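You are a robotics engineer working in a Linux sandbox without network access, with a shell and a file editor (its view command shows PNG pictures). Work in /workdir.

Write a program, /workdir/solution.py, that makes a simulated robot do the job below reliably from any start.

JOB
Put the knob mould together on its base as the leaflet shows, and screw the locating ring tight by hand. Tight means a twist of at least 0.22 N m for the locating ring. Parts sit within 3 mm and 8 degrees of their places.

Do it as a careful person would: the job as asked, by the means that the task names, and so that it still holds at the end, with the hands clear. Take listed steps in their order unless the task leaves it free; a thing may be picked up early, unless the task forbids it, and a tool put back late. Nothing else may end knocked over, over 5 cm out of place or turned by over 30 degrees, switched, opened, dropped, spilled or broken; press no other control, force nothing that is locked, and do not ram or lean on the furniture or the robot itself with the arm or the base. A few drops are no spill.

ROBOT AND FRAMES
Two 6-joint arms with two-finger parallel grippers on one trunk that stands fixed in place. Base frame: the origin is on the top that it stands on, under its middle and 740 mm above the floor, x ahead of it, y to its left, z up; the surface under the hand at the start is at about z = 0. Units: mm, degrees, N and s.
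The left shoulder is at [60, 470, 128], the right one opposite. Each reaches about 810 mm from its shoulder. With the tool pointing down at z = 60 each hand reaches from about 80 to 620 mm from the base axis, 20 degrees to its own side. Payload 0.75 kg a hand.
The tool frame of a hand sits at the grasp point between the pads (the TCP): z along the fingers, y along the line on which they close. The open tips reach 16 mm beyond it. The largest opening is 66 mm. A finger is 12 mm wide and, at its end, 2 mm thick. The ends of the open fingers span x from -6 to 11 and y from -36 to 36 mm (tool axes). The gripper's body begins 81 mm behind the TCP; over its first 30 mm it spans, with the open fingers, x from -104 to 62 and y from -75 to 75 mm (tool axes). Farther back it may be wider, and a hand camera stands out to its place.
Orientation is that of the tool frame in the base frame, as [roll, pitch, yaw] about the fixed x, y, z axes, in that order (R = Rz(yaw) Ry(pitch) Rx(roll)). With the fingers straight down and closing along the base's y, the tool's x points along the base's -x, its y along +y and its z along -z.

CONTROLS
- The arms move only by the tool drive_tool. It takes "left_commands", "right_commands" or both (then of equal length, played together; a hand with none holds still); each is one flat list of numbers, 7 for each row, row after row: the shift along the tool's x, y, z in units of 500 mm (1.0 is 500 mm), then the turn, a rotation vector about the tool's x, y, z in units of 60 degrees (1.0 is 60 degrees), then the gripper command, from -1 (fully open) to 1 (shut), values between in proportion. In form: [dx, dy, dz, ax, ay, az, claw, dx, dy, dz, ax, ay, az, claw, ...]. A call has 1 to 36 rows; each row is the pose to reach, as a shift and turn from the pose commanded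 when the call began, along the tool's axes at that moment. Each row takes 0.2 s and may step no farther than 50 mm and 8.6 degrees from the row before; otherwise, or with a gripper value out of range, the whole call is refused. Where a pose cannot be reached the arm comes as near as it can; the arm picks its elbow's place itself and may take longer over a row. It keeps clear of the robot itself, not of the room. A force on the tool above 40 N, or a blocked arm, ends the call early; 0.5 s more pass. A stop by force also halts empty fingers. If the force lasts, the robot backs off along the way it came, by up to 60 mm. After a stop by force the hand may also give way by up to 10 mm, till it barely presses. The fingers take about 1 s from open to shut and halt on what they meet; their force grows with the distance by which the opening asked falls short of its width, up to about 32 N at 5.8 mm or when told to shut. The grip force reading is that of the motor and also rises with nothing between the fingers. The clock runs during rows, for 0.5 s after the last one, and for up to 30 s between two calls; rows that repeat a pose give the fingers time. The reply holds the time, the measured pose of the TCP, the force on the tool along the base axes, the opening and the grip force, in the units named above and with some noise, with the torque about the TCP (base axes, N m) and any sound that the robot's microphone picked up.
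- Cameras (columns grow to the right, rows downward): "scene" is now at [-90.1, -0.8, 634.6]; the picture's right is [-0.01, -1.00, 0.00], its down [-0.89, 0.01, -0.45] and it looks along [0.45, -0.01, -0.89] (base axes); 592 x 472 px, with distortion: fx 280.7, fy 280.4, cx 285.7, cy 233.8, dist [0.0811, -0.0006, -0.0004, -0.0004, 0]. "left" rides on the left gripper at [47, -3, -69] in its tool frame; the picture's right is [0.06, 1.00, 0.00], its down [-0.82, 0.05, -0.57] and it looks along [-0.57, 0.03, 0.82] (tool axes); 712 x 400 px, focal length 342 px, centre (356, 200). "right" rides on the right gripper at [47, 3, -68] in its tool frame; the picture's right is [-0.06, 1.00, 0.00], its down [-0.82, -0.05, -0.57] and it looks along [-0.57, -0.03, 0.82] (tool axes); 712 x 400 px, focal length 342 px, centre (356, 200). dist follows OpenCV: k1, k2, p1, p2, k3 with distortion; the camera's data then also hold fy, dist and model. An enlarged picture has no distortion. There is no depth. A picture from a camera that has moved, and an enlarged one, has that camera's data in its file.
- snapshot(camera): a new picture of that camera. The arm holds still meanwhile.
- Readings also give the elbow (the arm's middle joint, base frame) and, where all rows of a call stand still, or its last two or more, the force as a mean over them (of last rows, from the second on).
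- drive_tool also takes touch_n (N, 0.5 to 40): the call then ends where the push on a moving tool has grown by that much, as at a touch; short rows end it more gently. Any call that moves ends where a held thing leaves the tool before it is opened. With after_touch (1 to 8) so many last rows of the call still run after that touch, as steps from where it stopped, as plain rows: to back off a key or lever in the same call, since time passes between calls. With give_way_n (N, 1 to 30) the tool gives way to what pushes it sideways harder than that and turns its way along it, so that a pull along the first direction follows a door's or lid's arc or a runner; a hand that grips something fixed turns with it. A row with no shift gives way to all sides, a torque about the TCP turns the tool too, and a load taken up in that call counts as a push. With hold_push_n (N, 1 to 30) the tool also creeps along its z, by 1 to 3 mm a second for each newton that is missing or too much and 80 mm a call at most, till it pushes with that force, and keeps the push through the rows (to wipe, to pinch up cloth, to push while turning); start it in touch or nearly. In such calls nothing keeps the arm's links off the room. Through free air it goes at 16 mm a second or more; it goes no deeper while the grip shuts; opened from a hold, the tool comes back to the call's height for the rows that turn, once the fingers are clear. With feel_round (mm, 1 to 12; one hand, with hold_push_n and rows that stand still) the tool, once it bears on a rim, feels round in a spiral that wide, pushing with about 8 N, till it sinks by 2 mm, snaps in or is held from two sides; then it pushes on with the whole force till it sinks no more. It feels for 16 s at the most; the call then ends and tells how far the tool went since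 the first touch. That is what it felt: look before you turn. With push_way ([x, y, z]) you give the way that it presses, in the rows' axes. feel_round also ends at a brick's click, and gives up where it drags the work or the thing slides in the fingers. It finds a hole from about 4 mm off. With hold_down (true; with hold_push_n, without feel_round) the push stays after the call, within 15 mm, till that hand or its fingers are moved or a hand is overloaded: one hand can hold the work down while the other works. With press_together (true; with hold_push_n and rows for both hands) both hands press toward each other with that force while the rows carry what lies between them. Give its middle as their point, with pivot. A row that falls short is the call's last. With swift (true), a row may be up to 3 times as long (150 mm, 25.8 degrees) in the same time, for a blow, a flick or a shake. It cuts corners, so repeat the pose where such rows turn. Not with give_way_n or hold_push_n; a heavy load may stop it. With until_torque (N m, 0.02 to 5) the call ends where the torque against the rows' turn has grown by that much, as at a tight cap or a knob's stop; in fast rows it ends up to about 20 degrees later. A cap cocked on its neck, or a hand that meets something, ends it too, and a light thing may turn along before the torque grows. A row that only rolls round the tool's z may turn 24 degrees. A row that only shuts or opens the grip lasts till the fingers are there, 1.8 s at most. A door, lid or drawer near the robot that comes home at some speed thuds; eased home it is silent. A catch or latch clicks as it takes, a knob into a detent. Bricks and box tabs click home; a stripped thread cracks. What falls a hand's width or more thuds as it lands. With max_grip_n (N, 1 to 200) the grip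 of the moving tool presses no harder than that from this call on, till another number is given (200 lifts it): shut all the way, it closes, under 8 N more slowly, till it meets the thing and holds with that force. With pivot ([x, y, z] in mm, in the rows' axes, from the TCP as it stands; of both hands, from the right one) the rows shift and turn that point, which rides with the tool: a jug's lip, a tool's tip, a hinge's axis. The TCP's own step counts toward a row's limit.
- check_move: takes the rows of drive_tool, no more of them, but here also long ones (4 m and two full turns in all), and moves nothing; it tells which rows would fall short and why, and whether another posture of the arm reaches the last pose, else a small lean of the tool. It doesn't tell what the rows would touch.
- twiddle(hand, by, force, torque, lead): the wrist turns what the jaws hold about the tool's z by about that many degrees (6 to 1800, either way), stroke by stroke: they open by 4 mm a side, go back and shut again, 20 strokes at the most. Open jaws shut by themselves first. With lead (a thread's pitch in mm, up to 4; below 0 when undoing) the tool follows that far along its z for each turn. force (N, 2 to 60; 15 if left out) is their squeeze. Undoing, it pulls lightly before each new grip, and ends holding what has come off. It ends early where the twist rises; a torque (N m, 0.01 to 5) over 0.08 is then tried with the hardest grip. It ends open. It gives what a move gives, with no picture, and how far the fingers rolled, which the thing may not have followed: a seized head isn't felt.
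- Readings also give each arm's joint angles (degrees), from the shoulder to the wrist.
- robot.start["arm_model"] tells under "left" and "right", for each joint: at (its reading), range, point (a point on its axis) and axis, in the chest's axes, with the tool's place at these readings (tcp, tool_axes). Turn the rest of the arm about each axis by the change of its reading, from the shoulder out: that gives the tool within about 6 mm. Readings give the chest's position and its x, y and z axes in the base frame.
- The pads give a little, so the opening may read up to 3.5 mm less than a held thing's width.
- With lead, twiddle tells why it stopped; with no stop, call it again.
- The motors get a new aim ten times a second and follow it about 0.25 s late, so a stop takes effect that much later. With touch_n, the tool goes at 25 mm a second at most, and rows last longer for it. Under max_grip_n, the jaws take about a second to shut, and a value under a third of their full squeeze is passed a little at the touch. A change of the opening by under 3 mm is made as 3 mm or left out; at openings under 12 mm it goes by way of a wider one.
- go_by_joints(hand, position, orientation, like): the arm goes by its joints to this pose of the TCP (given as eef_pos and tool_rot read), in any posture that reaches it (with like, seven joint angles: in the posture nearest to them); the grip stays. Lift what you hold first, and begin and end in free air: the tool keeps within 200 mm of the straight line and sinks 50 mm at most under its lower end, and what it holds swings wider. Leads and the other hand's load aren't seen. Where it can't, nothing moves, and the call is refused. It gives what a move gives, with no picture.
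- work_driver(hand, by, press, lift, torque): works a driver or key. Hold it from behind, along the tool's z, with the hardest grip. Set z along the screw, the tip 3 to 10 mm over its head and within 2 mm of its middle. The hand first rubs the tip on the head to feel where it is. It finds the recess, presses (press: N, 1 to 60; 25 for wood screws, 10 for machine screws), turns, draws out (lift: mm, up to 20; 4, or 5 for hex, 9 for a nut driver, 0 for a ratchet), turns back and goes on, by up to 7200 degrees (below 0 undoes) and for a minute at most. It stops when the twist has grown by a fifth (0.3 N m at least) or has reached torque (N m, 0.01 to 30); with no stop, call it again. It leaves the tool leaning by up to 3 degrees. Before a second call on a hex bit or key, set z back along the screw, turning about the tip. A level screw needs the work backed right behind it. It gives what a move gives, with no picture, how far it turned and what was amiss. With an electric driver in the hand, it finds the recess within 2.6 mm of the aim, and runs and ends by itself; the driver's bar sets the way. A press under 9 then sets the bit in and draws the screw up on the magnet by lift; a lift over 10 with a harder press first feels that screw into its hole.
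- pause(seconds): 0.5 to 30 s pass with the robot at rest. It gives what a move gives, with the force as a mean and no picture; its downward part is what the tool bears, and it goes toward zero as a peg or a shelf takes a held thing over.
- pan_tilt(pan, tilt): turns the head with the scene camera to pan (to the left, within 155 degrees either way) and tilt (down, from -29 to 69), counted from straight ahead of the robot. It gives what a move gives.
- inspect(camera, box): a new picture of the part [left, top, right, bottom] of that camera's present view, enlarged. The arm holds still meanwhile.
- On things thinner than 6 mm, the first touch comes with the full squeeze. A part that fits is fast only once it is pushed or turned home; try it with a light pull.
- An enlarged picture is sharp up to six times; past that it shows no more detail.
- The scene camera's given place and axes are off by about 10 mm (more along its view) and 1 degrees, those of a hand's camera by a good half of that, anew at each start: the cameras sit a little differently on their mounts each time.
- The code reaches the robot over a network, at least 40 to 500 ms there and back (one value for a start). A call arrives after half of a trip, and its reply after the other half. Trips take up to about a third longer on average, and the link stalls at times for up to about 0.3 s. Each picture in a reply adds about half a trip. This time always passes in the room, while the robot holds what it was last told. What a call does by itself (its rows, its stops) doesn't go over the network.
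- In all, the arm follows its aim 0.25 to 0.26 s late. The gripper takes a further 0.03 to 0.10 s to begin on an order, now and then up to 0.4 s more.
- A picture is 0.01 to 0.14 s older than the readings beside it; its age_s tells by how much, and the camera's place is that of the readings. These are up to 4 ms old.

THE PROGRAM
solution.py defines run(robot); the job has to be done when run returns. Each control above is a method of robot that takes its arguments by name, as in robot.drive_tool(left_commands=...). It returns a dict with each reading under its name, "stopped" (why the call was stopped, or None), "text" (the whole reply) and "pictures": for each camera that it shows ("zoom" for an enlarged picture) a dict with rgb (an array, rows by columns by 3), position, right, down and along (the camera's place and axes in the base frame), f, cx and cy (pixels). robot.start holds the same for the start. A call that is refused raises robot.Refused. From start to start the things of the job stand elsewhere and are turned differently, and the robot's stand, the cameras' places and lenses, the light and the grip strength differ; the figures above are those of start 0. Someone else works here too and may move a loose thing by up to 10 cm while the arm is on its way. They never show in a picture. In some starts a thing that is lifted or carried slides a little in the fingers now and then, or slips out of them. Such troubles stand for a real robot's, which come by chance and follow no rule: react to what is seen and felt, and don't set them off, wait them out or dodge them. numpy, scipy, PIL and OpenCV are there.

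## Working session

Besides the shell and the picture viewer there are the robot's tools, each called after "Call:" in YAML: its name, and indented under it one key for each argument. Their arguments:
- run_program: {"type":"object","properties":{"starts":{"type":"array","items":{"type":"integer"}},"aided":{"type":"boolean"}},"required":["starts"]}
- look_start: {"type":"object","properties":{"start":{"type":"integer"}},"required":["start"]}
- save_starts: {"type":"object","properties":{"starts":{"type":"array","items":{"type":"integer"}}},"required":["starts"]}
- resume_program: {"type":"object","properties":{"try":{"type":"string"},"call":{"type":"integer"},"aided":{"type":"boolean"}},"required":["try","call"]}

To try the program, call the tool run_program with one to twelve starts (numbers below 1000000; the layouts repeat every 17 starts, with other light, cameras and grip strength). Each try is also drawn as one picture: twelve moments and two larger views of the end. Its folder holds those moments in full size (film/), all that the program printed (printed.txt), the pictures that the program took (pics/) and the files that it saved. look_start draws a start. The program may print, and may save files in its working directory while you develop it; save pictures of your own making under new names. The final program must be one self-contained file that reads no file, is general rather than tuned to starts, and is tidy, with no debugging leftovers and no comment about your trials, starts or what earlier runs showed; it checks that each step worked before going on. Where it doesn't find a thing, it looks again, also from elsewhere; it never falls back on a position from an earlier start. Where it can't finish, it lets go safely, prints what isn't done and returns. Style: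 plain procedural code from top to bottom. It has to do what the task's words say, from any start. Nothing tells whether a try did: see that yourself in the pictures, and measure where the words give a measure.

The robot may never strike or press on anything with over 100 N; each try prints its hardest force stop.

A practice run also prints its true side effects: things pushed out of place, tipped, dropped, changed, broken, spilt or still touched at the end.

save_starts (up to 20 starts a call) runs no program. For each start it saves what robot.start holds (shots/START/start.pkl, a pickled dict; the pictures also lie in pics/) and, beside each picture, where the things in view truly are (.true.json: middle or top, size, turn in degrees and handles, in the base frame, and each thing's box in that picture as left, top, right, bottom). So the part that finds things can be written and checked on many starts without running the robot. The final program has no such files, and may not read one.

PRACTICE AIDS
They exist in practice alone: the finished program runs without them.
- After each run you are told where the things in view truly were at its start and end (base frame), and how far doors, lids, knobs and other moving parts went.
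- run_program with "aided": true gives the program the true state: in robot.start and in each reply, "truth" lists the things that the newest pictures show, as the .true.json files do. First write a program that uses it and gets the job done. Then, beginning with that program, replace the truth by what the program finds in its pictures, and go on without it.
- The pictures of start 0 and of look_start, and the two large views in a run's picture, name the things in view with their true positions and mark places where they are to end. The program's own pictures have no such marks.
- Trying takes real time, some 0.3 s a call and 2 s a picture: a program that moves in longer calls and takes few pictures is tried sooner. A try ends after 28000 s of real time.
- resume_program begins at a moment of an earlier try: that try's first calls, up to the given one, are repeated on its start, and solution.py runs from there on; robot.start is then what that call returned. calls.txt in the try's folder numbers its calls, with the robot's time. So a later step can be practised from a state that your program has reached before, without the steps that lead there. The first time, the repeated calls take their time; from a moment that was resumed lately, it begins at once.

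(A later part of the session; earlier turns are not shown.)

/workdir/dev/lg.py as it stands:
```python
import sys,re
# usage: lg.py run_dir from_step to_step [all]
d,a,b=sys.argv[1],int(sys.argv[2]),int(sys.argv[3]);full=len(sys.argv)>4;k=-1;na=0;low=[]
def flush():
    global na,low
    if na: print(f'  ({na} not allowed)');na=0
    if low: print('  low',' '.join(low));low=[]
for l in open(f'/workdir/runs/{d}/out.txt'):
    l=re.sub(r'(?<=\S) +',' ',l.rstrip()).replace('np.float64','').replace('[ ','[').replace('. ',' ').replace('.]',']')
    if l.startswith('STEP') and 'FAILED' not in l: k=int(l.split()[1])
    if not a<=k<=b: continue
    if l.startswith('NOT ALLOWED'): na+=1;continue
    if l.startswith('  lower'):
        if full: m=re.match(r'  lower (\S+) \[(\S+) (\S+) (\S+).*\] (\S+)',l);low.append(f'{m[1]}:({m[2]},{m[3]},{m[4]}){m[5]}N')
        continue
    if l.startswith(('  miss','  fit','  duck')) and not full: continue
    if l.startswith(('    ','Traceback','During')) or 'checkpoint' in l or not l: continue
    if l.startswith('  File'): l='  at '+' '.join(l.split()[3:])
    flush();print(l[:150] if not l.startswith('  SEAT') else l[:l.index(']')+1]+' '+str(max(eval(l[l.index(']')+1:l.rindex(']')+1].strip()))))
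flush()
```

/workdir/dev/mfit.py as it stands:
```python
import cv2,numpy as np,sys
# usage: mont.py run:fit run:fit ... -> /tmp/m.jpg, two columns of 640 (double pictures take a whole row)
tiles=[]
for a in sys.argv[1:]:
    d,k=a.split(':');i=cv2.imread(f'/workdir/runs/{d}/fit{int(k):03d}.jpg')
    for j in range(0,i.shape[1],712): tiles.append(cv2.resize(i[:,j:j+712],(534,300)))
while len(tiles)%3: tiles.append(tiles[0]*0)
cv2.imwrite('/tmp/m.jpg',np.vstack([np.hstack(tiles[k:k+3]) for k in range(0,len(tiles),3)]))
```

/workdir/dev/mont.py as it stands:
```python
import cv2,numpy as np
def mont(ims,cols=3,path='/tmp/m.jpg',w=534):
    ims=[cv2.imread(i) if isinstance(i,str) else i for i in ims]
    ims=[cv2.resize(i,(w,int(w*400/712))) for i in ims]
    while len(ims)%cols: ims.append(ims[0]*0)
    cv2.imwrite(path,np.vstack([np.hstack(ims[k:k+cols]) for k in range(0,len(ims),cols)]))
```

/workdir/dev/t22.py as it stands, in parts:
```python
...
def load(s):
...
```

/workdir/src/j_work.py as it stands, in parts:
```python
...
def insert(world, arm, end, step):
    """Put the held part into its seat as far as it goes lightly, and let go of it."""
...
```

Call:
run_program:
  starts: [68,69,70,71,73,76,78,80,82,84,89,92]

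```text
start 68: the program ran to its end; ended at 1690 s after 1273 calls; force stops 1, the hardest at 42 N; side effects: none; picture: runs/036_start68/film.png
truly, at the start (base frame, mm): ejector plate middle [193.0, 216.0, 7.0], turned 9.0 degrees; core plate middle [106.0, 329.0, 9.0], turned -161.0 degrees; cavity plate middle [382.0, 236.0, 14.0], turned -90.0 degrees; ejector pin middle [305.0, -155.0, 34.0], turned -90.0 degrees; guide pillar middle [305.0, -305.0, 37.0], turned -90.0 degrees; return spring middle [385.0, -171.0, 10.0], turned 83.0 degrees; core insert middle [233.0, 149.0, 10.0], turned -77.0 degrees; ejector pin middle [305.0, -205.0, 34.0], turned -90.0 degrees; guide pillar middle [305.0, -355.0, 37.0], turned -90.0 degrees; return spring middle [245.0, -460.0, 10.0], turned -128.0 degrees; core insert middle [323.0, -69.0, 10.0], turned -75.0 degrees; sprue bush middle [138.0, -226.0, 18.0], turned -146.0 degrees; locating ring middle [384.0, -82.0, 10.0], turned -32.0 degrees; mould base middle [240.0, 10.0, 24.0], turned -90.0 degrees; mould leaflet middle [553.0, -38.0, 133.0], turned -98.0 degrees
truly, at the end (base frame, mm): ejector plate middle [240.0, 10.0, 21.0], turned -89.0 degrees; core plate middle [240.0, 10.0, 57.0], turned -91.0 degrees; cavity plate middle [240.0, 10.0, 80.0], turned -91.0 degrees; guide pillar middle [239.0, -54.0, 59.0], turned -67.0 degrees; sprue bush middle [240.0, 11.0, 85.0], turned -144.0 degrees; locating ring middle [240.0, 10.0, 96.0], turned -37.0 degrees; red test plug middle [222.0, 636.0, 6.0], turned 0.0 degrees; brown test plug middle [270.0, 636.0, 6.0], turned 0.0 degrees; blue test plug middle [174.0, 636.0, 6.0], turned 0.0 degrees; yellow test plug middle [318.0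, 636.0, 6.0], turned 0.0 degrees

start 69: the program ran to its end; ended at 1668 s after 1306 calls; force stops 1, the hardest at 40 N; side effects: none; picture: runs/036_start69/film.png
truly, at the start (base frame, mm): ejector plate middle [152.0, 332.0, 7.0], turned 35.0 degrees; core plate middle [304.0, 333.0, 9.0], turned -87.0 degrees; cavity plate middle [408.0, 360.0, 14.0], turned -88.0 degrees; ejector pin middle [355.0, -55.0, 34.0], turned -90.0 degrees; guide pillar middle [355.0, -205.0, 37.0], turned -90.0 degrees; core insert middle [477.0, -143.0, 10.0], turned 118.0 degrees; ejector pin middle [355.0, -105.0, 34.0], turned -90.0 degrees; guide pillar middle [355.0, -255.0, 37.0], turned -90.0 degrees; return spring middle [296.0, -63.0, 10.0], turned 111.0 degrees; core insert middle [414.0, -351.0, 10.0], turned 152.0 degrees; sprue bush middle [375.0, 220.0, 18.0], turned 151.0 degrees; mould base middle [290.0, 110.0, 24.0], turned -90.0 degrees; mould leaflet middle [605.0, 179.0, 133.0], turned -93.0 degrees
truly, at the end (base frame, mm): ejector plate middle [290.0, 110.0, 21.0], turned 91.0 degrees; core plate middle [290.0, 110.0, 57.0], turned -91.0 degrees; cavity plate middle [290.0, 110.0, 80.0], turned -91.0 degrees; guide pillar middle [291.0, 174.0, 59.0], turned 149.0 degrees; guide pillar middle [289.0, 46.0, 59.0], turned -67.0 degrees; sprue bush middle [290.0, 110.0, 85.0], turned 166.0 degrees; locating ring middle [290.0, 110.0, 96.0], turned -140.0 degrees; mould base middle [290.0, 110.0, 24.0], turned -90.0 degrees; wide nozzle middle [350.0, -780.0, 251.0], turned -90.0 degrees

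start 70: the program ran to its end; ended at 2016 s after 1243 calls; force stops 1, the hardest at 40 N; side effects: none; picture: runs/036_start70/film.png
truly, at the start (base frame, mm): cavity plate middle [311.0, 179.0, 14.0], turned 76.0 degrees; core insert middle [430.0, -279.0, 10.0], turned -44.0 degrees; sprue bush middle [340.0, -132.0, 18.0], turned -104.0 degrees; mould base middle [190.0, 60.0, 24.0], turned -90.0 degrees; mould leaflet middle [507.0, 45.0, 133.0], turned -96.0 degrees; hot end leaflet middle [539.0, -560.0, 133.0], turned -90.0 degrees
truly, at the end (base frame, mm): ejector plate middle [190.0, 60.0, 21.0], turned -91.0 degrees; core plate middle [190.0, 61.0, 57.0], turned 90.0 degrees; cavity plate middle [190.0, 61.0, 80.0], turned 89.0 degrees; guide pillar middle [189.0, -3.0, 59.0], turned -58.0 degrees; sprue bush middle [190.0, 61.0, 85.0], turned -60.0 degrees; locating ring middle [190.0, 61.0, 96.0], turned -75.0 degrees; hot end leaflet middle [539.0, -560.0, 133.0], turned -90.0 degrees; mould base middle [190.0, 60.0, 24.0], turned -90.0 degrees

start 71: the program ran to its end; ended at 1848 s after 1547 calls; force stops 2, the hardest at 40 N; side effects: none; picture: runs/036_start71/film.png
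truly, at the start (base frame, mm): ejector plate middle [131.0, 330.0, 7.0], turned -150.0 degrees; core plate middle [315.0, 267.0, 9.0], turned -57.0 degrees; cavity plate middle [393.0, 70.0, 14.0], turned 93.0 degrees; ejector pin middle [355.0, -105.0, 34.0], turned -90.0 degrees; guide pillar middle [355.0, -255.0, 37.0], turned -90.0 degrees; return spring middle [440.0, -149.0, 10.0], turned 148.0 degrees; core insert middle [153.0, -118.0, 10.0], turned 100.0 degrees; ejector pin middle [355.0, -155.0, 34.0], turned -90.0 degrees; guide pillar middle [355.0, -305.0, 37.0], turned -90.0 degrees; return spring middle [247.0, -243.0, 10.0], turned 40.0 degrees; core insert middle [262.0, -80.0, 10.0], turned 39.0 degrees; sprue bush middle [532.0, -237.0, 18.0], turned 60.0 degrees; locating ring middle [247.0, -391.0, 10.0], turned 52.0 degrees; mould base middle [290.0, 60.0, 24.0], turned -90.0 degrees; mould leaflet middle [567.0, 142.0, 133.0], turned -98.0 degrees
truly, at the end (base frame, mm): ejector plate middle [290.0, 60.0, 21.0], turned 89.0 degrees; core plate middle [290.0, 60.0, 57.0], turned -90.0 degrees; cavity plate middle [290.0, 60.0, 80.0], turned 89.0 degrees; guide pillar middle [289.0, -4.0, 59.0], turned -55.0 degrees; guide pillar middle [291.0, 124.0, 59.0], turned -76.0 degrees; sprue bush middle [290.0, 61.0, 85.0], turned 105.0 degrees; locating ring middle [290.0, 60.0, 96.0], turned -21.0 degrees; mould base middle [290.0, 60.0, 24.0], turned -90.0 degrees; blue test plug middle [224.0, 686.0, 6.0], turned 0.0 degrees

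start 73: the program ran to its end; ended at 1909 s after 1291 calls; force stops 2, the hardest at 40 N; side effects: none; picture: runs/036_start73/film.png
truly, at the start (base frame, mm): core plate middle [232.0, 324.0, 9.0], turned -105.0 degrees; cavity plate middle [361.0, 326.0, 14.0], turned -110.0 degrees; return spring middle [356.0, -210.0, 10.0], turned -26.0 degrees; core insert middle [345.0, 38.0, 10.0], turned 174.0 degrees; mould leaflet middle [544.0, 13.0, 133.0], turned -86.0 degrees; mould base middle [240.0, 110.0, 24.0], turned -90.0 degrees; hot end leaflet middle [588.0, -510.0, 133.0], turned -90.0 degrees
truly, at the end (base frame, mm): ejector plate middle [240.0, 110.0, 21.0], turned 89.0 degrees; core plate middle [240.0, 110.0, 57.0], turned -90.0 degrees; cavity plate middle [240.0, 110.0, 80.0], turned -91.0 degrees; guide pillar middle [241.0, 174.0, 59.0], turned 68.0 degrees; guide pillar middle [239.0, 46.0, 59.0], turned -62.0 degrees; sprue bush middle [240.0, 110.0, 85.0], turned -27.0 degrees; locating ring middle [240.0, 110.0, 96.0], turned 117.0 degrees; mould base middle [240.0, 110.0, 24.0], turned -90.0 degrees; wide nozzle middle [300.0, -780.0, 251.0], turned -90.0 degrees; hot end leaflet middle [588.0, -510.0, 133.0], turned -90.0 degrees; flanged outlet tube middle [300.0, -780.0, 191.0], turned -90.0 degrees

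start 76: the program ran to its end; ended at 1733 s after 1330 calls; force stops 2, the hardest at 40 N; side effects: none; picture: runs/036_start76/film.png
truly, at the start (base frame, mm): ejector plate middle [96.0, 204.0, 7.0], turned 76.0 degrees; core plate middle [343.0, 243.0, 9.0], turned -96.0 degrees; cavity plate middle [425.0, 196.0, 14.0], turned -90.0 degrees; ejector pin middle [355.0, -205.0, 34.0], turned -90.0 degrees; guide pillar middle [355.0, -355.0, 37.0], turned -90.0 degrees; return spring middle [108.0, -203.0, 10.0], turned 139.0 degrees; core insert middle [191.0, 67.0, 10.0], turned 142.0 degrees; ejector pin middle [355.0, -255.0, 34.0], turned -90.0 degrees; guide pillar middle [355.0, -405.0, 37.0], turned -90.0 degrees; return spring middle [474.0, -36.0, 10.0], turned 0.0 degrees; core insert middle [171.0, -362.0, 10.0], turned 43.0 degrees; sprue bush middle [297.0, -171.0, 18.0], turned -45.0 degrees; locating ring middle [262.0, -245.0, 10.0], turned -151.0 degrees; mould base middle [290.0, -40.0, 24.0], turned -90.0 degrees; mould leaflet middle [609.0, -81.0, 133.0], turned -94.0 degrees
truly, at the end (base frame, mm): ejector plate middle [290.0, -40.0, 21.0], turned 89.0 degrees; core plate middle [290.0, -40.0, 57.0], turned -90.0 degrees; cavity plate middle [290.0, -40.0, 80.0], turned -91.0 degrees; guide pillar middle [289.0, -104.0, 59.0], turned -45.0 degrees; guide pillar middle [290.0, 24.0, 59.0], turned -43.0 degrees; sprue bush middle [290.0, -41.0, 85.0], turned -30.0 degrees; locating ring middle [290.0, -40.0, 96.0], turned -147.0 degrees; blue test plug middle [224.0, 586.0, 6.0], turned 0.0 degrees; red test plug middle [272.0, 586.0, 6.0], turned 0.0 degrees; brown test plug middle [320.0, 586.0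, 6.0], turned 0.0 degrees; yellow test plug middle [368.0, 586.0, 6.0], turned 0.0 degrees; black test plug middle [248.0, 646.0, 6.0], turned 0.0 degrees; purple test plug middle [294.0, 646.0, 6.0], turned 180.0 degrees; green test plug middle [344.0, 646.0, 6.0], turned 0.0 degrees; mould base middle [290.0, -40.0, 24.0], turned -90.0 degrees

start 78: the program ran to its end; ended at 1783 s after 1325 calls; force stops 2, the hardest at 40 N; side effects: none; picture: runs/036_start78/film.png
truly, at the start (base frame, mm): ejector plate middle [68.0, 295.0, 7.0], turned 76.0 degrees; core plate middle [262.0, 326.0, 9.0], turned 82.0 degrees; cavity plate middle [432.0, 398.0, 14.0], turned 37.0 degrees; ejector pin middle [355.0, -105.0, 34.0], turned -90.0 degrees; ejector pin middle [355.0, -155.0, 34.0], turned -90.0 degrees; core insert middle [512.0, -275.0, 10.0], turned 97.0 degrees; locating ring middle [404.0, 20.0, 10.0], turned 45.0 degrees; mould base middle [290.0, 60.0, 24.0], turned -90.0 degrees; mould leaflet middle [551.0, -19.0, 133.0], turned -90.0 degrees; hot end leaflet middle [638.0, -560.0, 133.0], turned -90.0 degrees
truly, at the end (base frame, mm): ejector plate middle [290.0, 60.0, 21.0], turned 90.0 degrees; core plate middle [290.0, 60.0, 57.0], turned 89.0 degrees; cavity plate middle [290.0, 60.0, 80.0], turned -91.0 degrees; guide pillar middle [289.0, -4.0, 59.0], turned -58.0 degrees; guide pillar middle [291.0, 124.0, 59.0], turned -75.0 degrees; sprue bush middle [290.0, 60.0, 85.0], turned -58.0 degrees; locating ring middle [290.0, 60.0, 96.0], turned 42.0 degrees; mould base middle [290.0, 60.0, 24.0], turned -90.0 degrees

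start 80: the program ran to its end; ended at 1951 s after 1306 calls; force stops 3, the hardest at 45 N; side effects: none; picture: runs/036_start80/film.png
truly, at the start (base frame, mm): core plate middle [327.0, 398.0, 9.0], turned -92.0 degrees; cavity plate middle [458.0, 481.0, 14.0], turned -170.0 degrees; ejector pin middle [355.0, -5.0, 34.0], turned -90.0 degrees; guide pillar middle [355.0, -155.0, 37.0], turned -90.0 degrees; ejector pin middle [355.0, -55.0, 34.0], turned -90.0 degrees; guide pillar middle [355.0, -205.0, 37.0], turned -90.0 degrees; sprue bush middle [370.0, 36.0, 18.0], turned -155.0 degrees; locating ring middle [470.0, -242.0, 10.0], turned 64.0 degrees; mould base middle [290.0, 160.0, 24.0], turned -90.0 degrees; mould leaflet middle [547.0, 102.0, 133.0], turned -81.0 degrees; hot end leaflet middle [639.0, -460.0, 133.0], turned -90.0 degrees
truly, at the end (base frame, mm): ejector plate middle [290.0, 160.0, 21.0], turned -91.0 degrees; core plate middle [290.0, 161.0, 57.0], turned -90.0 degrees; cavity plate middle [290.0, 161.0, 80.0], turned 89.0 degrees; guide pillar middle [290.0, 224.0, 59.0], turned 165.0 degrees; guide pillar middle [290.0, 96.0, 59.0], turned -60.0 degrees; sprue bush middle [290.0, 161.0, 85.0], turned -109.0 degrees; locating ring middle [290.0, 161.0, 96.0], turned 52.0 degrees; mould base middle [290.0, 160.0, 24.0], turned -90.0 degrees; wide nozzle middle [350.0, -730.0, 251.0], turned -90.0 degrees; screw-on guard middle [350.0, -730.0, 160.0], turned -90.0 degrees; stripped gun body middle [350.0, -665.0, 75.0], turned -90.0 degrees

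start 82: the program ran to its end; ended at 1795 s after 1240 calls; force stops 1, the hardest at 41 N; side effects: none; picture: runs/036_start82/film.png
truly, at the start (base frame, mm): ejector plate middle [118.0, 172.0, 7.0], turned -69.0 degrees; core plate middle [315.0, 304.0, 9.0], turned 40.0 degrees; cavity plate middle [523.0, 367.0, 14.0], turned -7.0 degrees; ejector pin middle [355.0, -105.0, 34.0], turned -90.0 degrees; guide pillar middle [355.0, -255.0, 37.0], turned -90.0 degrees; return spring middle [282.0, -88.0, 10.0], turned -6.0 degrees; ejector pin middle [355.0, -155.0, 34.0], turned -90.0 degrees; guide pillar middle [355.0, -305.0, 37.0], turned -90.0 degrees; return spring middle [465.0, -235.0, 10.0], turned -31.0 degrees; core insert middle [396.0, 86.0, 10.0], turned 11.0 degrees; sprue bush middle [267.0, -124.0, 18.0], turned -11.0 degrees; mould base middle [290.0, 60.0, 24.0], turned -90.0 degrees; mould leaflet middle [534.0, 73.0, 133.0], turned -92.0 degrees
truly, at the end (base frame, mm): ejector plate middle [290.0, 60.0, 21.0], turned -90.0 degrees; core plate middle [290.0, 60.0, 57.0], turned -90.0 degrees; cavity plate middle [290.0, 60.0, 80.0], turned -91.0 degrees; guide pillar middle [290.0, -4.0, 59.0], turned -60.0 degrees; guide pillar middle [291.0, 124.0, 59.0], turned -45.0 degrees; sprue bush middle [290.0, 61.0, 85.0], turned 1.0 degrees; locating ring middle [290.0, 60.0, 96.0], turned 91.0 degrees; mould base middle [290.0, 60.0, 24.0], turned -90.0 degrees

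start 84: the program ran to its end; ended at 1592 s after 1190 calls; force stops 0; side effects: none; picture: runs/036_start84/film.png
truly, at the start (base frame, mm): ejector plate middle [164.0, 158.0, 7.0], turned -113.0 degrees; core plate middle [230.0, 329.0, 9.0], turned 40.0 degrees; cavity plate middle [405.0, 278.0, 14.0], turned 79.0 degrees; ejector pin middle [355.0, -105.0, 34.0], turned -90.0 degrees; guide pillar middle [355.0, -255.0, 37.0], turned -90.0 degrees; return spring middle [391.0, 162.0, 10.0], turned -161.0 degrees; core insert middle [442.0, -200.0, 10.0], turned -61.0 degrees; ejector pin middle [355.0, -155.0, 34.0], turned -90.0 degrees; guide pillar middle [355.0, -305.0, 37.0], turned -90.0 degrees; return spring middle [320.0, -304.0, 10.0], turned -148.0 degrees; mould base middle [290.0, 60.0, 24.0], turned -90.0 degrees; mould leaflet middle [585.0, 49.0, 133.0], turned -92.0 degrees
truly, at the end (base frame, mm): ejector plate middle [290.0, 60.0, 21.0], turned -89.0 degrees; core plate middle [290.0, 61.0, 57.0], turned -90.0 degrees; cavity plate middle [290.0, 61.0, 80.0], turned 89.0 degrees; guide pillar middle [290.0, -3.0, 59.0], turned -61.0 degrees; guide pillar middle [290.0, 125.0, 59.0], turned -72.0 degrees; sprue bush middle [290.0, 61.0, 85.0], turned 14.0 degrees; locating ring middle [290.0, 61.0, 96.0], turned 115.0 degrees; mould base middle [290.0, 60.0, 24.0], turned -90.0 degrees

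start 89: the program ran to its end; ended at 2206 s after 1346 calls; force stops 2, the hardest at 40 N; side effects: none; picture: runs/036_start89/film.png
truly, at the start (base frame, mm): ejector plate middle [159.0, 209.0, 7.0], turned 105.0 degrees; core plate middle [429.0, 166.0, 9.0], turned -91.0 degrees; cavity plate middle [464.0, 345.0, 14.0], turned -134.0 degrees; ejector pin middle [355.0, -155.0, 34.0], turned -90.0 degrees; guide pillar middle [355.0, -305.0, 37.0], turned -90.0 degrees; return spring middle [337.0, -409.0, 10.0], turned -169.0 degrees; core insert middle [194.0, 6.0, 10.0], turned 169.0 degrees; ejector pin middle [355.0, -205.0, 34.0], turned -90.0 degrees; guide pillar middle [355.0, -355.0, 37.0], turned -90.0 degrees; return spring middle [284.0, -302.0, 10.0], turned -1.0 degrees; core insert middle [366.0, -65.0, 10.0], turned -176.0 degrees; sprue bush middle [418.0, -177.0, 18.0], turned 146.0 degrees; locating ring middle [269.0, -247.0, 10.0], turned -143.0 degrees; mould base middle [290.0, 10.0, 24.0], turned -90.0 degrees; mould leaflet middle [575.0, -24.0, 133.0], turned -92.0 degrees; hot end leaflet middle [638.0, -610.0, 133.0], turned -90.0 degrees
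truly, at the end (base frame, mm): ejector plate middle [290.0, 10.0, 21.0], turned 90.0 degrees; core plate middle [290.0, 11.0, 57.0], turned -90.0 degrees; cavity plate middle [290.0, 11.0, 80.0], turned 90.0 degrees; guide pillar middle [290.0, -53.0, 59.0], turned -60.0 degrees; guide pillar middle [290.0, 75.0, 59.0], turned -59.0 degrees; sprue bush middle [290.0, 11.0, 85.0], turned -160.0 degrees; locating ring middle [290.0, 11.0, 96.0], turned -121.0 degrees; blue test plug middle [224.0, 636.0, 6.0], turned 0.0 degrees; red test plug middle [272.0, 636.0, 6.0], turned 0.0 degrees; brown test plug middle [320.0, 636.0, 6.0], turned 0.0 degrees; yellow test plug middle [368.0, 636.0, 6.0], turned 0.0 degrees

start 92: the program ran to its end; ended at 1730 s after 1341 calls; force stops 0; side effects: none; picture: runs/036_start92/film.png
truly, at the start (base frame, mm): ejector plate middle [143.0, 299.0, 7.0], turned -75.0 degrees; core plate middle [253.0, 241.0, 9.0], turned -94.0 degrees; cavity plate middle [429.0, 341.0, 14.0], turned 160.0 degrees; ejector pin middle [305.0, -155.0, 34.0], turned -90.0 degrees; guide pillar middle [305.0, -305.0, 37.0], turned -90.0 degrees; return spring middle [30.0, 78.0, 10.0], turned 142.0 degrees; core insert middle [148.0, -247.0, 10.0], turned -34.0 degrees; ejector pin middle [305.0, -205.0, 34.0], turned -90.0 degrees; guide pillar middle [305.0, -355.0, 37.0], turned -90.0 degrees; return spring middle [328.0, -56.0, 10.0], turned -156.0 degrees; core insert middle [385.0, -413.0, 10.0], turned -71.0 degrees; sprue bush middle [244.0, -313.0, 18.0], turned -21.0 degrees; locating ring middle [407.0, -336.0, 10.0], turned 144.0 degrees; mould leaflet middle [539.0, -9.0, 133.0], turned -91.0 degrees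; mould base middle [240.0, 10.0, 24.0], turned -90.0 degrees; hot end leaflet middle [588.0, -610.0, 133.0], turned -90.0 degrees
truly, at the end (base frame, mm): ejector plate middle [240.0, 10.0, 21.0], turned -89.0 degrees; core plate middle [240.0, 10.0, 57.0], turned -90.0 degrees; cavity plate middle [240.0, 11.0, 80.0], turned 89.0 degrees; guide pillar middle [240.0, -54.0, 59.0], turned -59.0 degrees; guide pillar middle [240.0, 74.0, 59.0], turned -45.0 degrees; sprue bush middle [240.0, 11.0, 85.0], turned 39.0 degrees; locating ring middle [240.0, 11.0, 96.0], turned -177.0 degrees; red test plug middle [222.0, 636.0, 6.0], turned 0.0 degrees; brown test plug middle [270.0, 636.0, 6.0], turned 0.0 degrees; blue test plug middle [174.0, 636.0, 6.0], turned 0.0 degrees; yellow test plug middle [318.0, 636.0, 6.0], turned 0.0 degrees
```

```bash
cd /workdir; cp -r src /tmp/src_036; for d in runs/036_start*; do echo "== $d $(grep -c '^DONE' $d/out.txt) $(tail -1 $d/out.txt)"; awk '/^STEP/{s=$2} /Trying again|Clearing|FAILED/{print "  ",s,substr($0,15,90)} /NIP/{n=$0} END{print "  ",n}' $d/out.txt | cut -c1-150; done
```

```text
== runs/036_start68 1 cpu 106 mem 251
     NIP 0.39 [0.0, 0.29, 0.34, 0.43, 0.41] 41.0
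== runs/036_start69 1 cpu 108 mem 255
     NIP 0.38 [0.0, 0.2, 0.36, 0.44, 0.52] 40.6
== runs/036_start70 1 cpu 109 mem 252
     NIP 0.4 [0.0, 0.23, 0.22, 0.14, 0.21, 0.33, 0.38, 0.44, 0.48] 40.8
== runs/036_start71 1 cpu 172 mem 258
   0 the ejector plate is not where it was.
   0 the ejector plate is not between the fingers.
   0 the ejector plate is not between the fingers.
     NIP 0.39 [0.0, 0.24, 0.28, 0.32, 0.2, 0.18, 0.21, 0.41, 0.38, 0.44, 0.53] 40.9
== runs/036_start73 1 cpu 103 mem 248
     NIP 0.4 [0.0, 0.19, 0.1, 0.26, 0.32, 0.38, 0.5, 0.53] 40.6
== runs/036_start76 1 cpu 121 mem 252
   3 the spring is not where it was.
     NIP 0.37 [0.0, 0.24, 0.39, 0.42] 41.1
== runs/036_start78 1 cpu 188 mem 253
   9 the core insert is not between the fingers.
     NIP 0.38 [0.0, 0.42, 0.56] 40.7
== runs/036_start80 1 cpu 120 mem 243
   3 the spring is not where it was.
     NIP 0.36 [0.0, 0.31, 0.35, 0.39, 0.44] 41.1
== runs/036_start82 1 cpu 106 mem 257
     NIP 0.36 [0.0, 0.15, 0.21, 0.25, 0.31, 0.24, 0.15, 0.27, 0.37, 0.41] 40.8
== runs/036_start84 1 cpu 102 mem 248
     NIP 0.4 [0.0, 0.19, 0.28, 0.33, 0.31, 0.2, 0.22, 0.37, 0.42, 0.47] 40.8
== runs/036_start89 1 cpu 159 mem 255
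   7 the core plate is not where it was.
   10 the cavity plate is not between the fingers.
   12 the locating ring is not between the fingers.
     NIP 0.38 [0.0, 0.2, 0.32, 0.45, 0.54] 40.8
== runs/036_start92 1 cpu 149 mem 253
   9 the core insert is not where it was.
     NIP 0.38 [0.0, 0.24, 0.28, 0.33, 0.45, 0.46] 40.7
```

```bash
cd /workdir && for d in runs/036_start*; do echo -n "${d: -2}: "; awk '/^STEP/{if(l)printf "%s ",l; l=""} /SEAT/{gsub(/\[/," "); gsub(/\]/," ]"); n=split($0,a," "); k=(a[2]=="spring")?3:4; l=sprintf("%.1f",a[k+2])} END{print l}' $d/out.txt; done; grep -h ">>" runs/036_start*/out.txt | sed 's/row [0-9]*/row N/; s/at [0-9]* N/at N N/' | cut -c1-110 | sort | uniq -c | sort -rn | head
```

```text
68: 0.3 -0.6 1.1 -1.1 -0.8 1.3 0.3 1.1 0.2 0.7 0.1 0.2 4.8 0.1
69: -0.2 -0.7 -0.8 -0.1 -0.4 0.6 -0.3 1.0 0.3 0.6 -0.1 -0.1 5.0 -0.1
70: -0.1 0.8 0.1 -0.0 0.4 0.6 0.7 -0.1 0.5 -0.4 0.6 0.3 4.3 0.1
71: -0.1 1.1 0.0 -0.5 -0.8 0.9 0.7 1.5 0.0 0.3 0.7 -0.0 5.0 -0.4
73: -0.1 -2.2 -0.2 -0.7 -0.1 1.0 -0.7 -0.1 0.7 -0.3 0.6 0.5 4.6 -0.4
76: -0.4 -0.5 0.1 0.1 -0.7 1.0 0.0 1.2 0.1 1.2 0.1 0.1 5.3 -0.3
78: -0.2 -0.5 0.3 -0.8 -0.8 0.7 0.0 1.4 0.0 -0.1 0.3 0.3 4.8 -0.5
80: -0.1 -0.0 0.5 1.6 -0.2 0.5 -0.2 0.2 0.5 1.0 0.8 0.0 4.7 -0.2
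82: -0.1 1.5 0.1 -0.4 -0.6 0.3 0.5 0.8 1.1 0.2 0.5 0.8 4.8 -0.2
84: -0.2 0.6 0.2 0.5 -0.5 0.1 0.1 0.8 -0.0 -0.7 0.5 -0.1 4.7 -0.0
89: -0.1 0.5 0.5 -0.3 0.6 2.2 1.2 0.5 0.8 -0.5 0.2 0.6 4.8 -0.2
92: -0.2 -0.6 1.7 -0.7 -0.3 1.1 0.2 1.4 -0.0 -0.9 0.3 0.3 4.3 -0.5
     14    >> stopped in row N (left hand): the force on the tool passed its limit at N N (the readings are from after
     11    >> stopped in row N (left hand): the torque grew by the amount asked; the commanded pose is now the measure
      3    >> stopped in row N (right hand): the force on the tool passed its limit at N N (the readings are from afte
      3    >> stopped in row N (left hand): the held thing left the tool; the commanded pose is now the measured one
      1    >> stopped in row N (right hand): the torque grew by the amount asked; the commanded pose is now the measur
      1    >> stopped in row N (right hand): the held thing left the tool; the commanded pose is now the measured one
      1    >> heard: thud
```

```bash
cd /workdir && python dev/lg.py 036_start71 0 0 | grep -v "dumped\|MOULD" | cut -c1-130; python dev/lg.py 036_start78 9 9 | grep -v "dumped\|MOULD"| cut -c1-130; python dev/lg.py 036_start89 10 12 | grep -v "dumped\|MOULD"| cut -c1-130; grep -h "stopped in row" -B3 runs/036_start80/out.txt | grep -v "miss\|--" | cut -c1-110 | head -14
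```

```text
STEP 0 ejector plate 267 fit 15
  (143 not allowed)
PLAN ejector plate left 1.3 [135 331 1] [160 288 1] [-78 -93 138 3 53 70] [-74 -84 129 4 53 73]
Trying again: the ejector plate is not where it was.
  FALLEN ejector plate 0.43 [0.41] [162 348 10] 0 -164
  FALLEN ejector plate 0.82 [0.96] [184 361 10] 0 -151
  (54 not allowed)
PLAN ejector plate left 1.5 [184 361 2] [253 401 2] [-18 -83 130 -12 61 -43] [-7 -73 118 -7 65 -35]
PLAN ejector plate left 1.0 [253 401 2] [293 59 14] [-28 -95 140 14 40 -69] [-58 -54 83 -7 53 36]
   >> stopped in row 7 (left hand): the held thing left the tool; the commanded pose is now the measured one
Trying again: the ejector plate is not between the fingers.
  FALLEN ejector plate 0.74 [0.98] [252 400 9] 0 -122
PLAN ejector plate left 1.0 [252 400 1] [293 59 14] [-29 -95 140 14 40 -70] [-58 -54 83 -7 53 36]
  grip [0.95, 0.95, 0.95] [-0 -0.1 -0.3 0 0 -0.2]
   >> heard: thud
   >> stopped in row 14 (left hand): the held thing left the tool; the commanded pose is now the measured one
Trying again: the ejector plate is not between the fingers.
  FALLEN ejector plate 0.71 [0.9] [273 393 9] 0 -102
PLAN ejector plate left 1.2 [273 393 1] [293 59 14] [-24 -93 138 8 35 -32] [-58 -54 83 -7 53 36]
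  grip [0.95, 0.95, 0.95] [-0 0.2 -0.3 0.1 0.1 0.3]
  SEAT ejector plate [0.32 0.03 -0.12 0.35 -0.03 0.13] 0.89
STEP 9 core insert 989 fit 75
  FALLEN core insert 0.68 [0.9] [510 -282 7] 0 -148
PLAN core insert right 6.6 [510 -282 -0] [292 30 56] [7 -56 104 83 38 -121] [82 -41 64 -54 70 104]
Trying again: the core insert is not between the fingers.
  FALLEN core insert 0.68 [0.91] [515 -271 7] 0 -131
PLAN core insert right 6.5 [515 -271 -0] [292 30 56] [9 -55 102 83 37 -119] [82 -41 64 -54 70 104]
  grip [0.85, 0.84] [0 0 0.1 0.1 0.1 -0 ]
  SEAT core insert [0.11 -0.84 4.02 -0.28 -0.71 0 ] 0.9
PRESS left 0.2 [-62 -47 58 -0 79 14]
   >> stopped in row 3 (left hand): the force on the tool passed its limit at 40 N (the readings are from after the stop); the com
  SEAT core insert [-0.14 -0.16 -0.09 0.17 -0.04 -0 ] 0.98
STEP 10 cavity plate 1540 fit 88
PLAN cavity plate left 0.8 [460 344 2] [287 8 66] [-22 -59 94 12 52 -75] [-62 -50 66 -5 66 30]
  grip [0.97, 0.97, 0.97, 0.53] [-0 -0.1 -0.4 0 -0.1 -0.3]
   >> stopped in row 8 (left hand): the held thing left the tool; the commanded pose is now the measured one
Trying again: the cavity plate is not between the fingers.
  FALLEN cavity plate 0.8 [0.82] [446 351 13] 1 166
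PLAN cavity plate left 0.8 [446 351 1] [287 8 66] [-22 -62 98 12 50 -75] [-62 -50 66 -5 66 30]
  grip [0.96, 0.96, 0.96, 0.53] [0 -0.2 -0.3 -0 -0.1 -0 ]
  SEAT cavity plate [0.03 -0.14 0.24 -0.03 -0.34 0.04] 0.95
STEP 11 sprue bush 1715 fit 99
PLAN sprue bush right 0.6 [413 -180 -0] [287 8 67] [44 -62 95 -15 40 39] [63 -56 71 5 55 -14]
  grip [0.92, 0.92] [1.1 0.7 0.2 0.4 -0.3 -0 ]
  SEAT sprue bush [0.16 -0.07 11.97 -2.24 1.07 -0 ] 0.76
PRESS left 0.6 [-64 -44 46 0 88 -4]
   >> stopped in row 3 (left hand): the force on the tool passed its limit at 40 N (the readings are from after the stop); the com
  SEAT sprue bush [-0.11 0.77 0.62 -0.33 -0.39 -0 ] 0.96
STEP 12 locating ring 1858 fit 106
PLAN locating ring right 0.7 [265 -248 -1] [287 8 86] [52 -83 131 -18 25 38] [65 -56 72 -2 54 7]
   >> stopped in row 13 (right hand): the held thing left the tool; the commanded pose is now the measured one
Trying again: the locating ring is not between the fingers.
  FALLEN locating ring 0.75 [0.91] [264 -248 9] 0 -105
PLAN locating ring right 0.7 [264 -248 -1] [287 8 86] [52 -83 132 -18 24 38] [65 -56 72 -2 54 7]
  grip [0.88, 0.88, 0.88] [0.6 0.3 0.4 0.2 0.1 0 ]
  SEAT locating ring [-0.01 -0.45 4.79 0.15 -0.33 0 ] 0.82
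  lower 28 [ 0.3 -0.3  0.1 -0.2 -0.2  0. ] 21
  lower 32 [ 0.3 -0.3  0.  -0.2 -0.2  0. ] 34
  lower 35 [ 0.3 -0.3  0.  -0.2 -0.2  0. ] 34
   >> stopped in row 3 (left hand): the force on the tool passed its limit at 42 N (the readings are from afte
  lower 28 [-0.4 -0.8  0.8 -0.3 -0.   0.1] 24
  lower 32 [-0.4 -0.6 -0.1 -0.4  0.   0.1] 27
  lower 32 [-0.2 -0.5 -0.2 -0.4  0.   0.1] 31
   >> stopped in row 3 (left hand): the force on the tool passed its limit at 40 N (the readings are from afte
  lower 28 [ 0.2 -0.6 -0.8 -0.3 -0.2 -0.2] 30
  lower 32 [-0.  -0.6 -0.8 -0.3  0.  -0.1] 29
  lower 35 [-0.  -0.6 -0.8 -0.3  0.  -0.1] 32
   >> stopped in row 3 (left hand): the force on the tool passed its limit at 45 N (the readings are from afte
  RUN 0.04 123 0.04 8 40.7
  RUN 0.04 122 0.04 9 40.7
```

```bash
cd /workdir && cat dev/layouts.py | head -40; python - <<'E'
import sys;sys.path.insert(0,'/workdir/dev')
import layouts
print([n for n in dir(layouts) if not n.startswith('_')])
E
```

```text
# true places seen in practice (None/missing = not reported)
L={
0:dict(base=(240,10),leaf=(553,-38,-98),ej=(193,216,9),core=(106,329,-161),cav=(382,236,-90),spring=[(385,-171),(245,-460)],insert=[(233,149),(323,-69)],bush=[(138,-226)],ring=[(384,-82)]),
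1:dict(base=(290,110),leaf=(605,179,-93),core=(304,333,-87),cav=(408,360,-88),spring=[(296,-63)],insert=[(477,-143),(414,-351)],bush=[(375,220)],ring=[(121,-171)]),
2:dict(base=(190,60),leaf=(507,45,-96),ej=(29,249,-64),core=(170,291,87),cav=(311,178,76),spring=[(131,-86)],insert=[(430,-279),(188,-267)],bush=[(339,-132)],ring=[(128,-182)]),
3:dict(base=(290,60),leaf=(567,142,-98),core=(315,267,-57),cav=(393,70,93),spring=[(440,-149),(247,-243)],insert=[(153,-118),(262,-80)],bush=[(532,-237)],ring=[(247,-391)]),
4:dict(base=(290,10),leaf=(575,-24,-92),ej=(159,209,105),core=(429,166,-91),cav=(464,345,-134),spring=[(337,-409),(284,-302)],insert=[(194,6),(366,-65)],bush=[(418,-177)],ring=[(269,-247)]),
5:dict(base=(240,110),leaf=(544,13,-86),core=(232,324,-105),cav=(361,326,-110),spring=[(160,32),(356,-210)],insert=[(345,38),(234,-179)],bush=[],ring=[]),
6:dict(base=(290,260),leaf=(605,255,-87),ej=(160,254,-53),core=(238,602,-19),cav=(474,580,84),spring=[(439,274),(219,59)],insert=[(319,-148),(291,130)],bush=[(466,-21)],ring=[(447,117)]),
7:dict(base=(240,10),leaf=(539,-9,-91),ej=(143,299,-75),core=(253,241,-94),cav=(429,341,160),spring=[(30,78),(328,-56)],insert=[(148,-247),(385,-413)],bush=[(244,-313)],ring=[(407,-336)]),
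8:dict(base=(290,-40),leaf=(609,-81,-94),core=(343,243,-96),cav=(425,196,-90),spring=[(474,-36)],insert=[(191,67)],bush=[(297,-171)],ring=[(262,-245)]),
9:dict(base=(290,-40),leaf=(595,-32,-91),core=(255,270,89),cav=(482,292,-160),spring=[(509,-363),(262,-183)],insert=[(352,-482),(160,-38)],bush=[],ring=[(404,-292)]),
10:dict(base=(290,60),leaf=(551,-19,-90),core=(262,326,82),cav=(432,398,37),spring=[(206,-231),(230,-301)],insert=[(512,-275),(169,-158)],bush=[(250,-103)],ring=[(404,20)]),
11:dict(base=(240,10),leaf=(551,47,-92),core=(254,352,-91),cav=(362,188,-89),spring=[(362,-174)],insert=[(411,50),(148,-197)],bush=[(473,-205)],ring=[(329,-83)]),
12:dict(base=(290,160),leaf=(547,102,-81),ej=(197,346,22),core=(327,398,-92),cav=(458,481,-170),spring=[(282,-131)],insert=[(160,-195)],bush=[(370,36)],ring=[(470,-242)]),
13:dict(base=(240,60),leaf=(565,3,-86),ej=(21,217,137),core=(197,325,-83),cav=(354,323,-97),spring=[(394,-3),(220,-345)],insert=[(341,39),(199,-251)],bush=[(112,-20)],ring=[(383,-165)]),
14:dict(base=(290,60),leaf=(534,73,-92),core=(315,304,40),cav=(523,367,-7),spring=[(465,-235)],insert=[(396,86),(141,-201)],bush=[],ring=[(107,-134)]),
15:dict(base=(240,110),leaf=(531,136,-100),core=(289,330,-68),cav=(479,407,177),spring=[(257,-283)],insert=[(340,130),(191,-290)],bush=[(205,-214)],ring=[]),
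16:dict(base=(290,60),leaf=(585,49,-92),ej=(164,158,-113),core=(230,330,40),cav=(405,278,79),spring=[(320,-304)],insert=[(442,-200),(243,-196)],bush=[(227,-315)],ring=[(136,-93)]),
}
['L']
```

```bash
cd /workdir && sed -n '/^STEP 9/,/SEAT/p' runs/036_start78/out.txt | cut -c1-120 | head -20; python dev/mfit.py 036_start78:75 036_start78:76 036_start78:77 036_start78:79 036_start78:80; python - <<'E'
import pickle,glob,numpy as np
for f in glob.glob('/workdir/runs/036_start78/w_09_trouble*'):
    k,w=pickle.load(open(f,'rb'));a=w['arms']['right'];print(a['width'],np.degrees(a['q']).round(),a['force'])
E
```

```text
STEP 9 core insert 989 fit 75
   dumped 1 [0. 0. 0.]
   dumped 2 [ 510. -282.   10.]
  FALLEN core insert 0.68 [0.9] [ 510. -282.    7.] 0 -148
PLAN core insert right 6.6 [ 510. -282.   -0.] [292.  30.  56.] [   7.  -56.  104.   83.   38. -121.] [ 82. -41.  64. -5
Trying again: the core insert is not between the fingers.
   checkpoint w_09_trouble_1165.pkl
  MOULD [ 1.3  0.8 -0.3  0.  -0.3  0.1] [np.float64(0.86), np.float64(0.86), np.float64(0.86), np.float64(0.24), np.floa
   dumped 3 [ 509.76 -281.54   10.  ]
  FALLEN core insert 0.68 [0.91] [ 515. -271.    7.] 0 -131
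PLAN core insert right 6.5 [ 515. -271.   -0.] [292.  30.  56.] [   9.  -55.  102.   83.   37. -119.] [ 82. -41.  64. -5
  grip [0.85, 0.84] [ 0.   0.   0.1  0.1  0.1 -0. ]
  miss [ 1.53  0.36  6.93  0.41 -0.    0.27] in hand [17.  -0.3 24.4] [-43.5  -0.1]
  miss [-0.53  0.02  0.55 -0.41 -0.05  0.02] in hand [17.  -0.3 24.7] [-43.9  -0.2]
  lower 1 [-0.5  0.9  7.7  0.6  0.2 -0. ] 9
  lower 3 [-0.4  0.8  7.6  0.3 -0.   0.3] 4
  lower 6 [-0.4  0.6  7.5  0.2  0.1  0.1] 5
  lower 10 [ 0.3 -0.1  5.6 -0.1  0.  -0.1] 9
  lower 10 [ 0.4 -0.2  4.6 -0.1 -0.1 -0. ] 9
  lower 10 [ 0.4 -0.4  3.9 -0.1 -0.3 -0.1] 12
0.0 [   7.  -56.  104.   82.   38. -121.] 2.7
```

View /tmp/m.jpg

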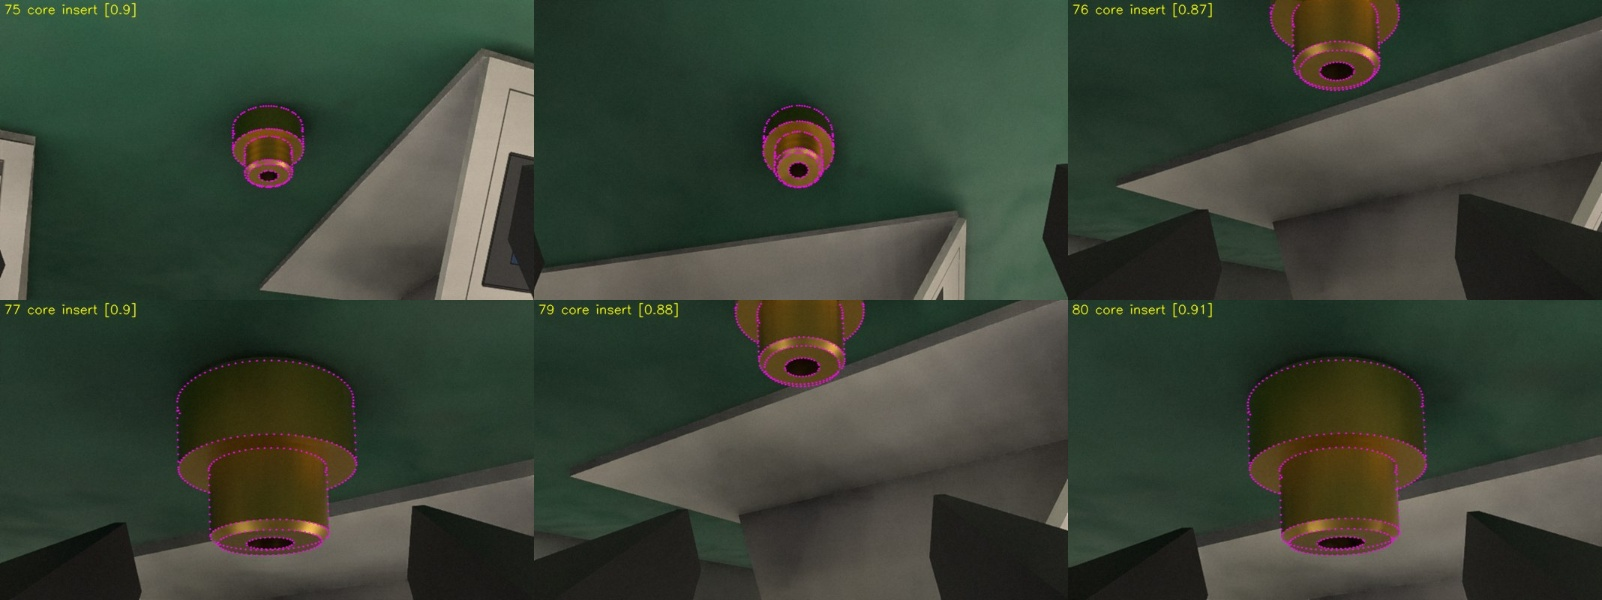

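```bash
cd /workdir && ls && cat dev/build.py && wc -l src/* && diff -r src /tmp/src_036 && echo same
```

```text
dev
pics
runs
shots
solution.py
src
start0
import glob,sys,os
root=os.path.dirname(os.path.dirname(os.path.abspath(__file__)))
def text(final=False,skip=()):
    out=''
    for f in sorted(glob.glob(root+'/src/*.py')):
        if os.path.basename(f) in skip: continue
        for l in open(f):
            if final and l.rstrip().endswith('#dev'): continue
            out+=l
    return out
if __name__=='__main__':
    final='final' in sys.argv
    t=text(final)
    if not final: t+='\n'+open(root+'/dev/hooks.py').read()
    for a in sys.argv[1:]:
        if a.endswith('.py'): t+='\n'+open(a).read()
    compile(t,'solution.py','exec');open(root+'/solution.py','w').write(t);print(t.count('\n'),'lines')
   121 src/a_geom.py
   181 src/b_fit.py
    97 src/c_arm.py
   101 src/d_models.py
   187 src/e_move.py
   238 src/f_see.py
   116 src/g_plan.py
   256 src/h_find.py
   212 src/h_lost.py
   194 src/i_grip.py
   554 src/j_work.py
  2257 total
same
```

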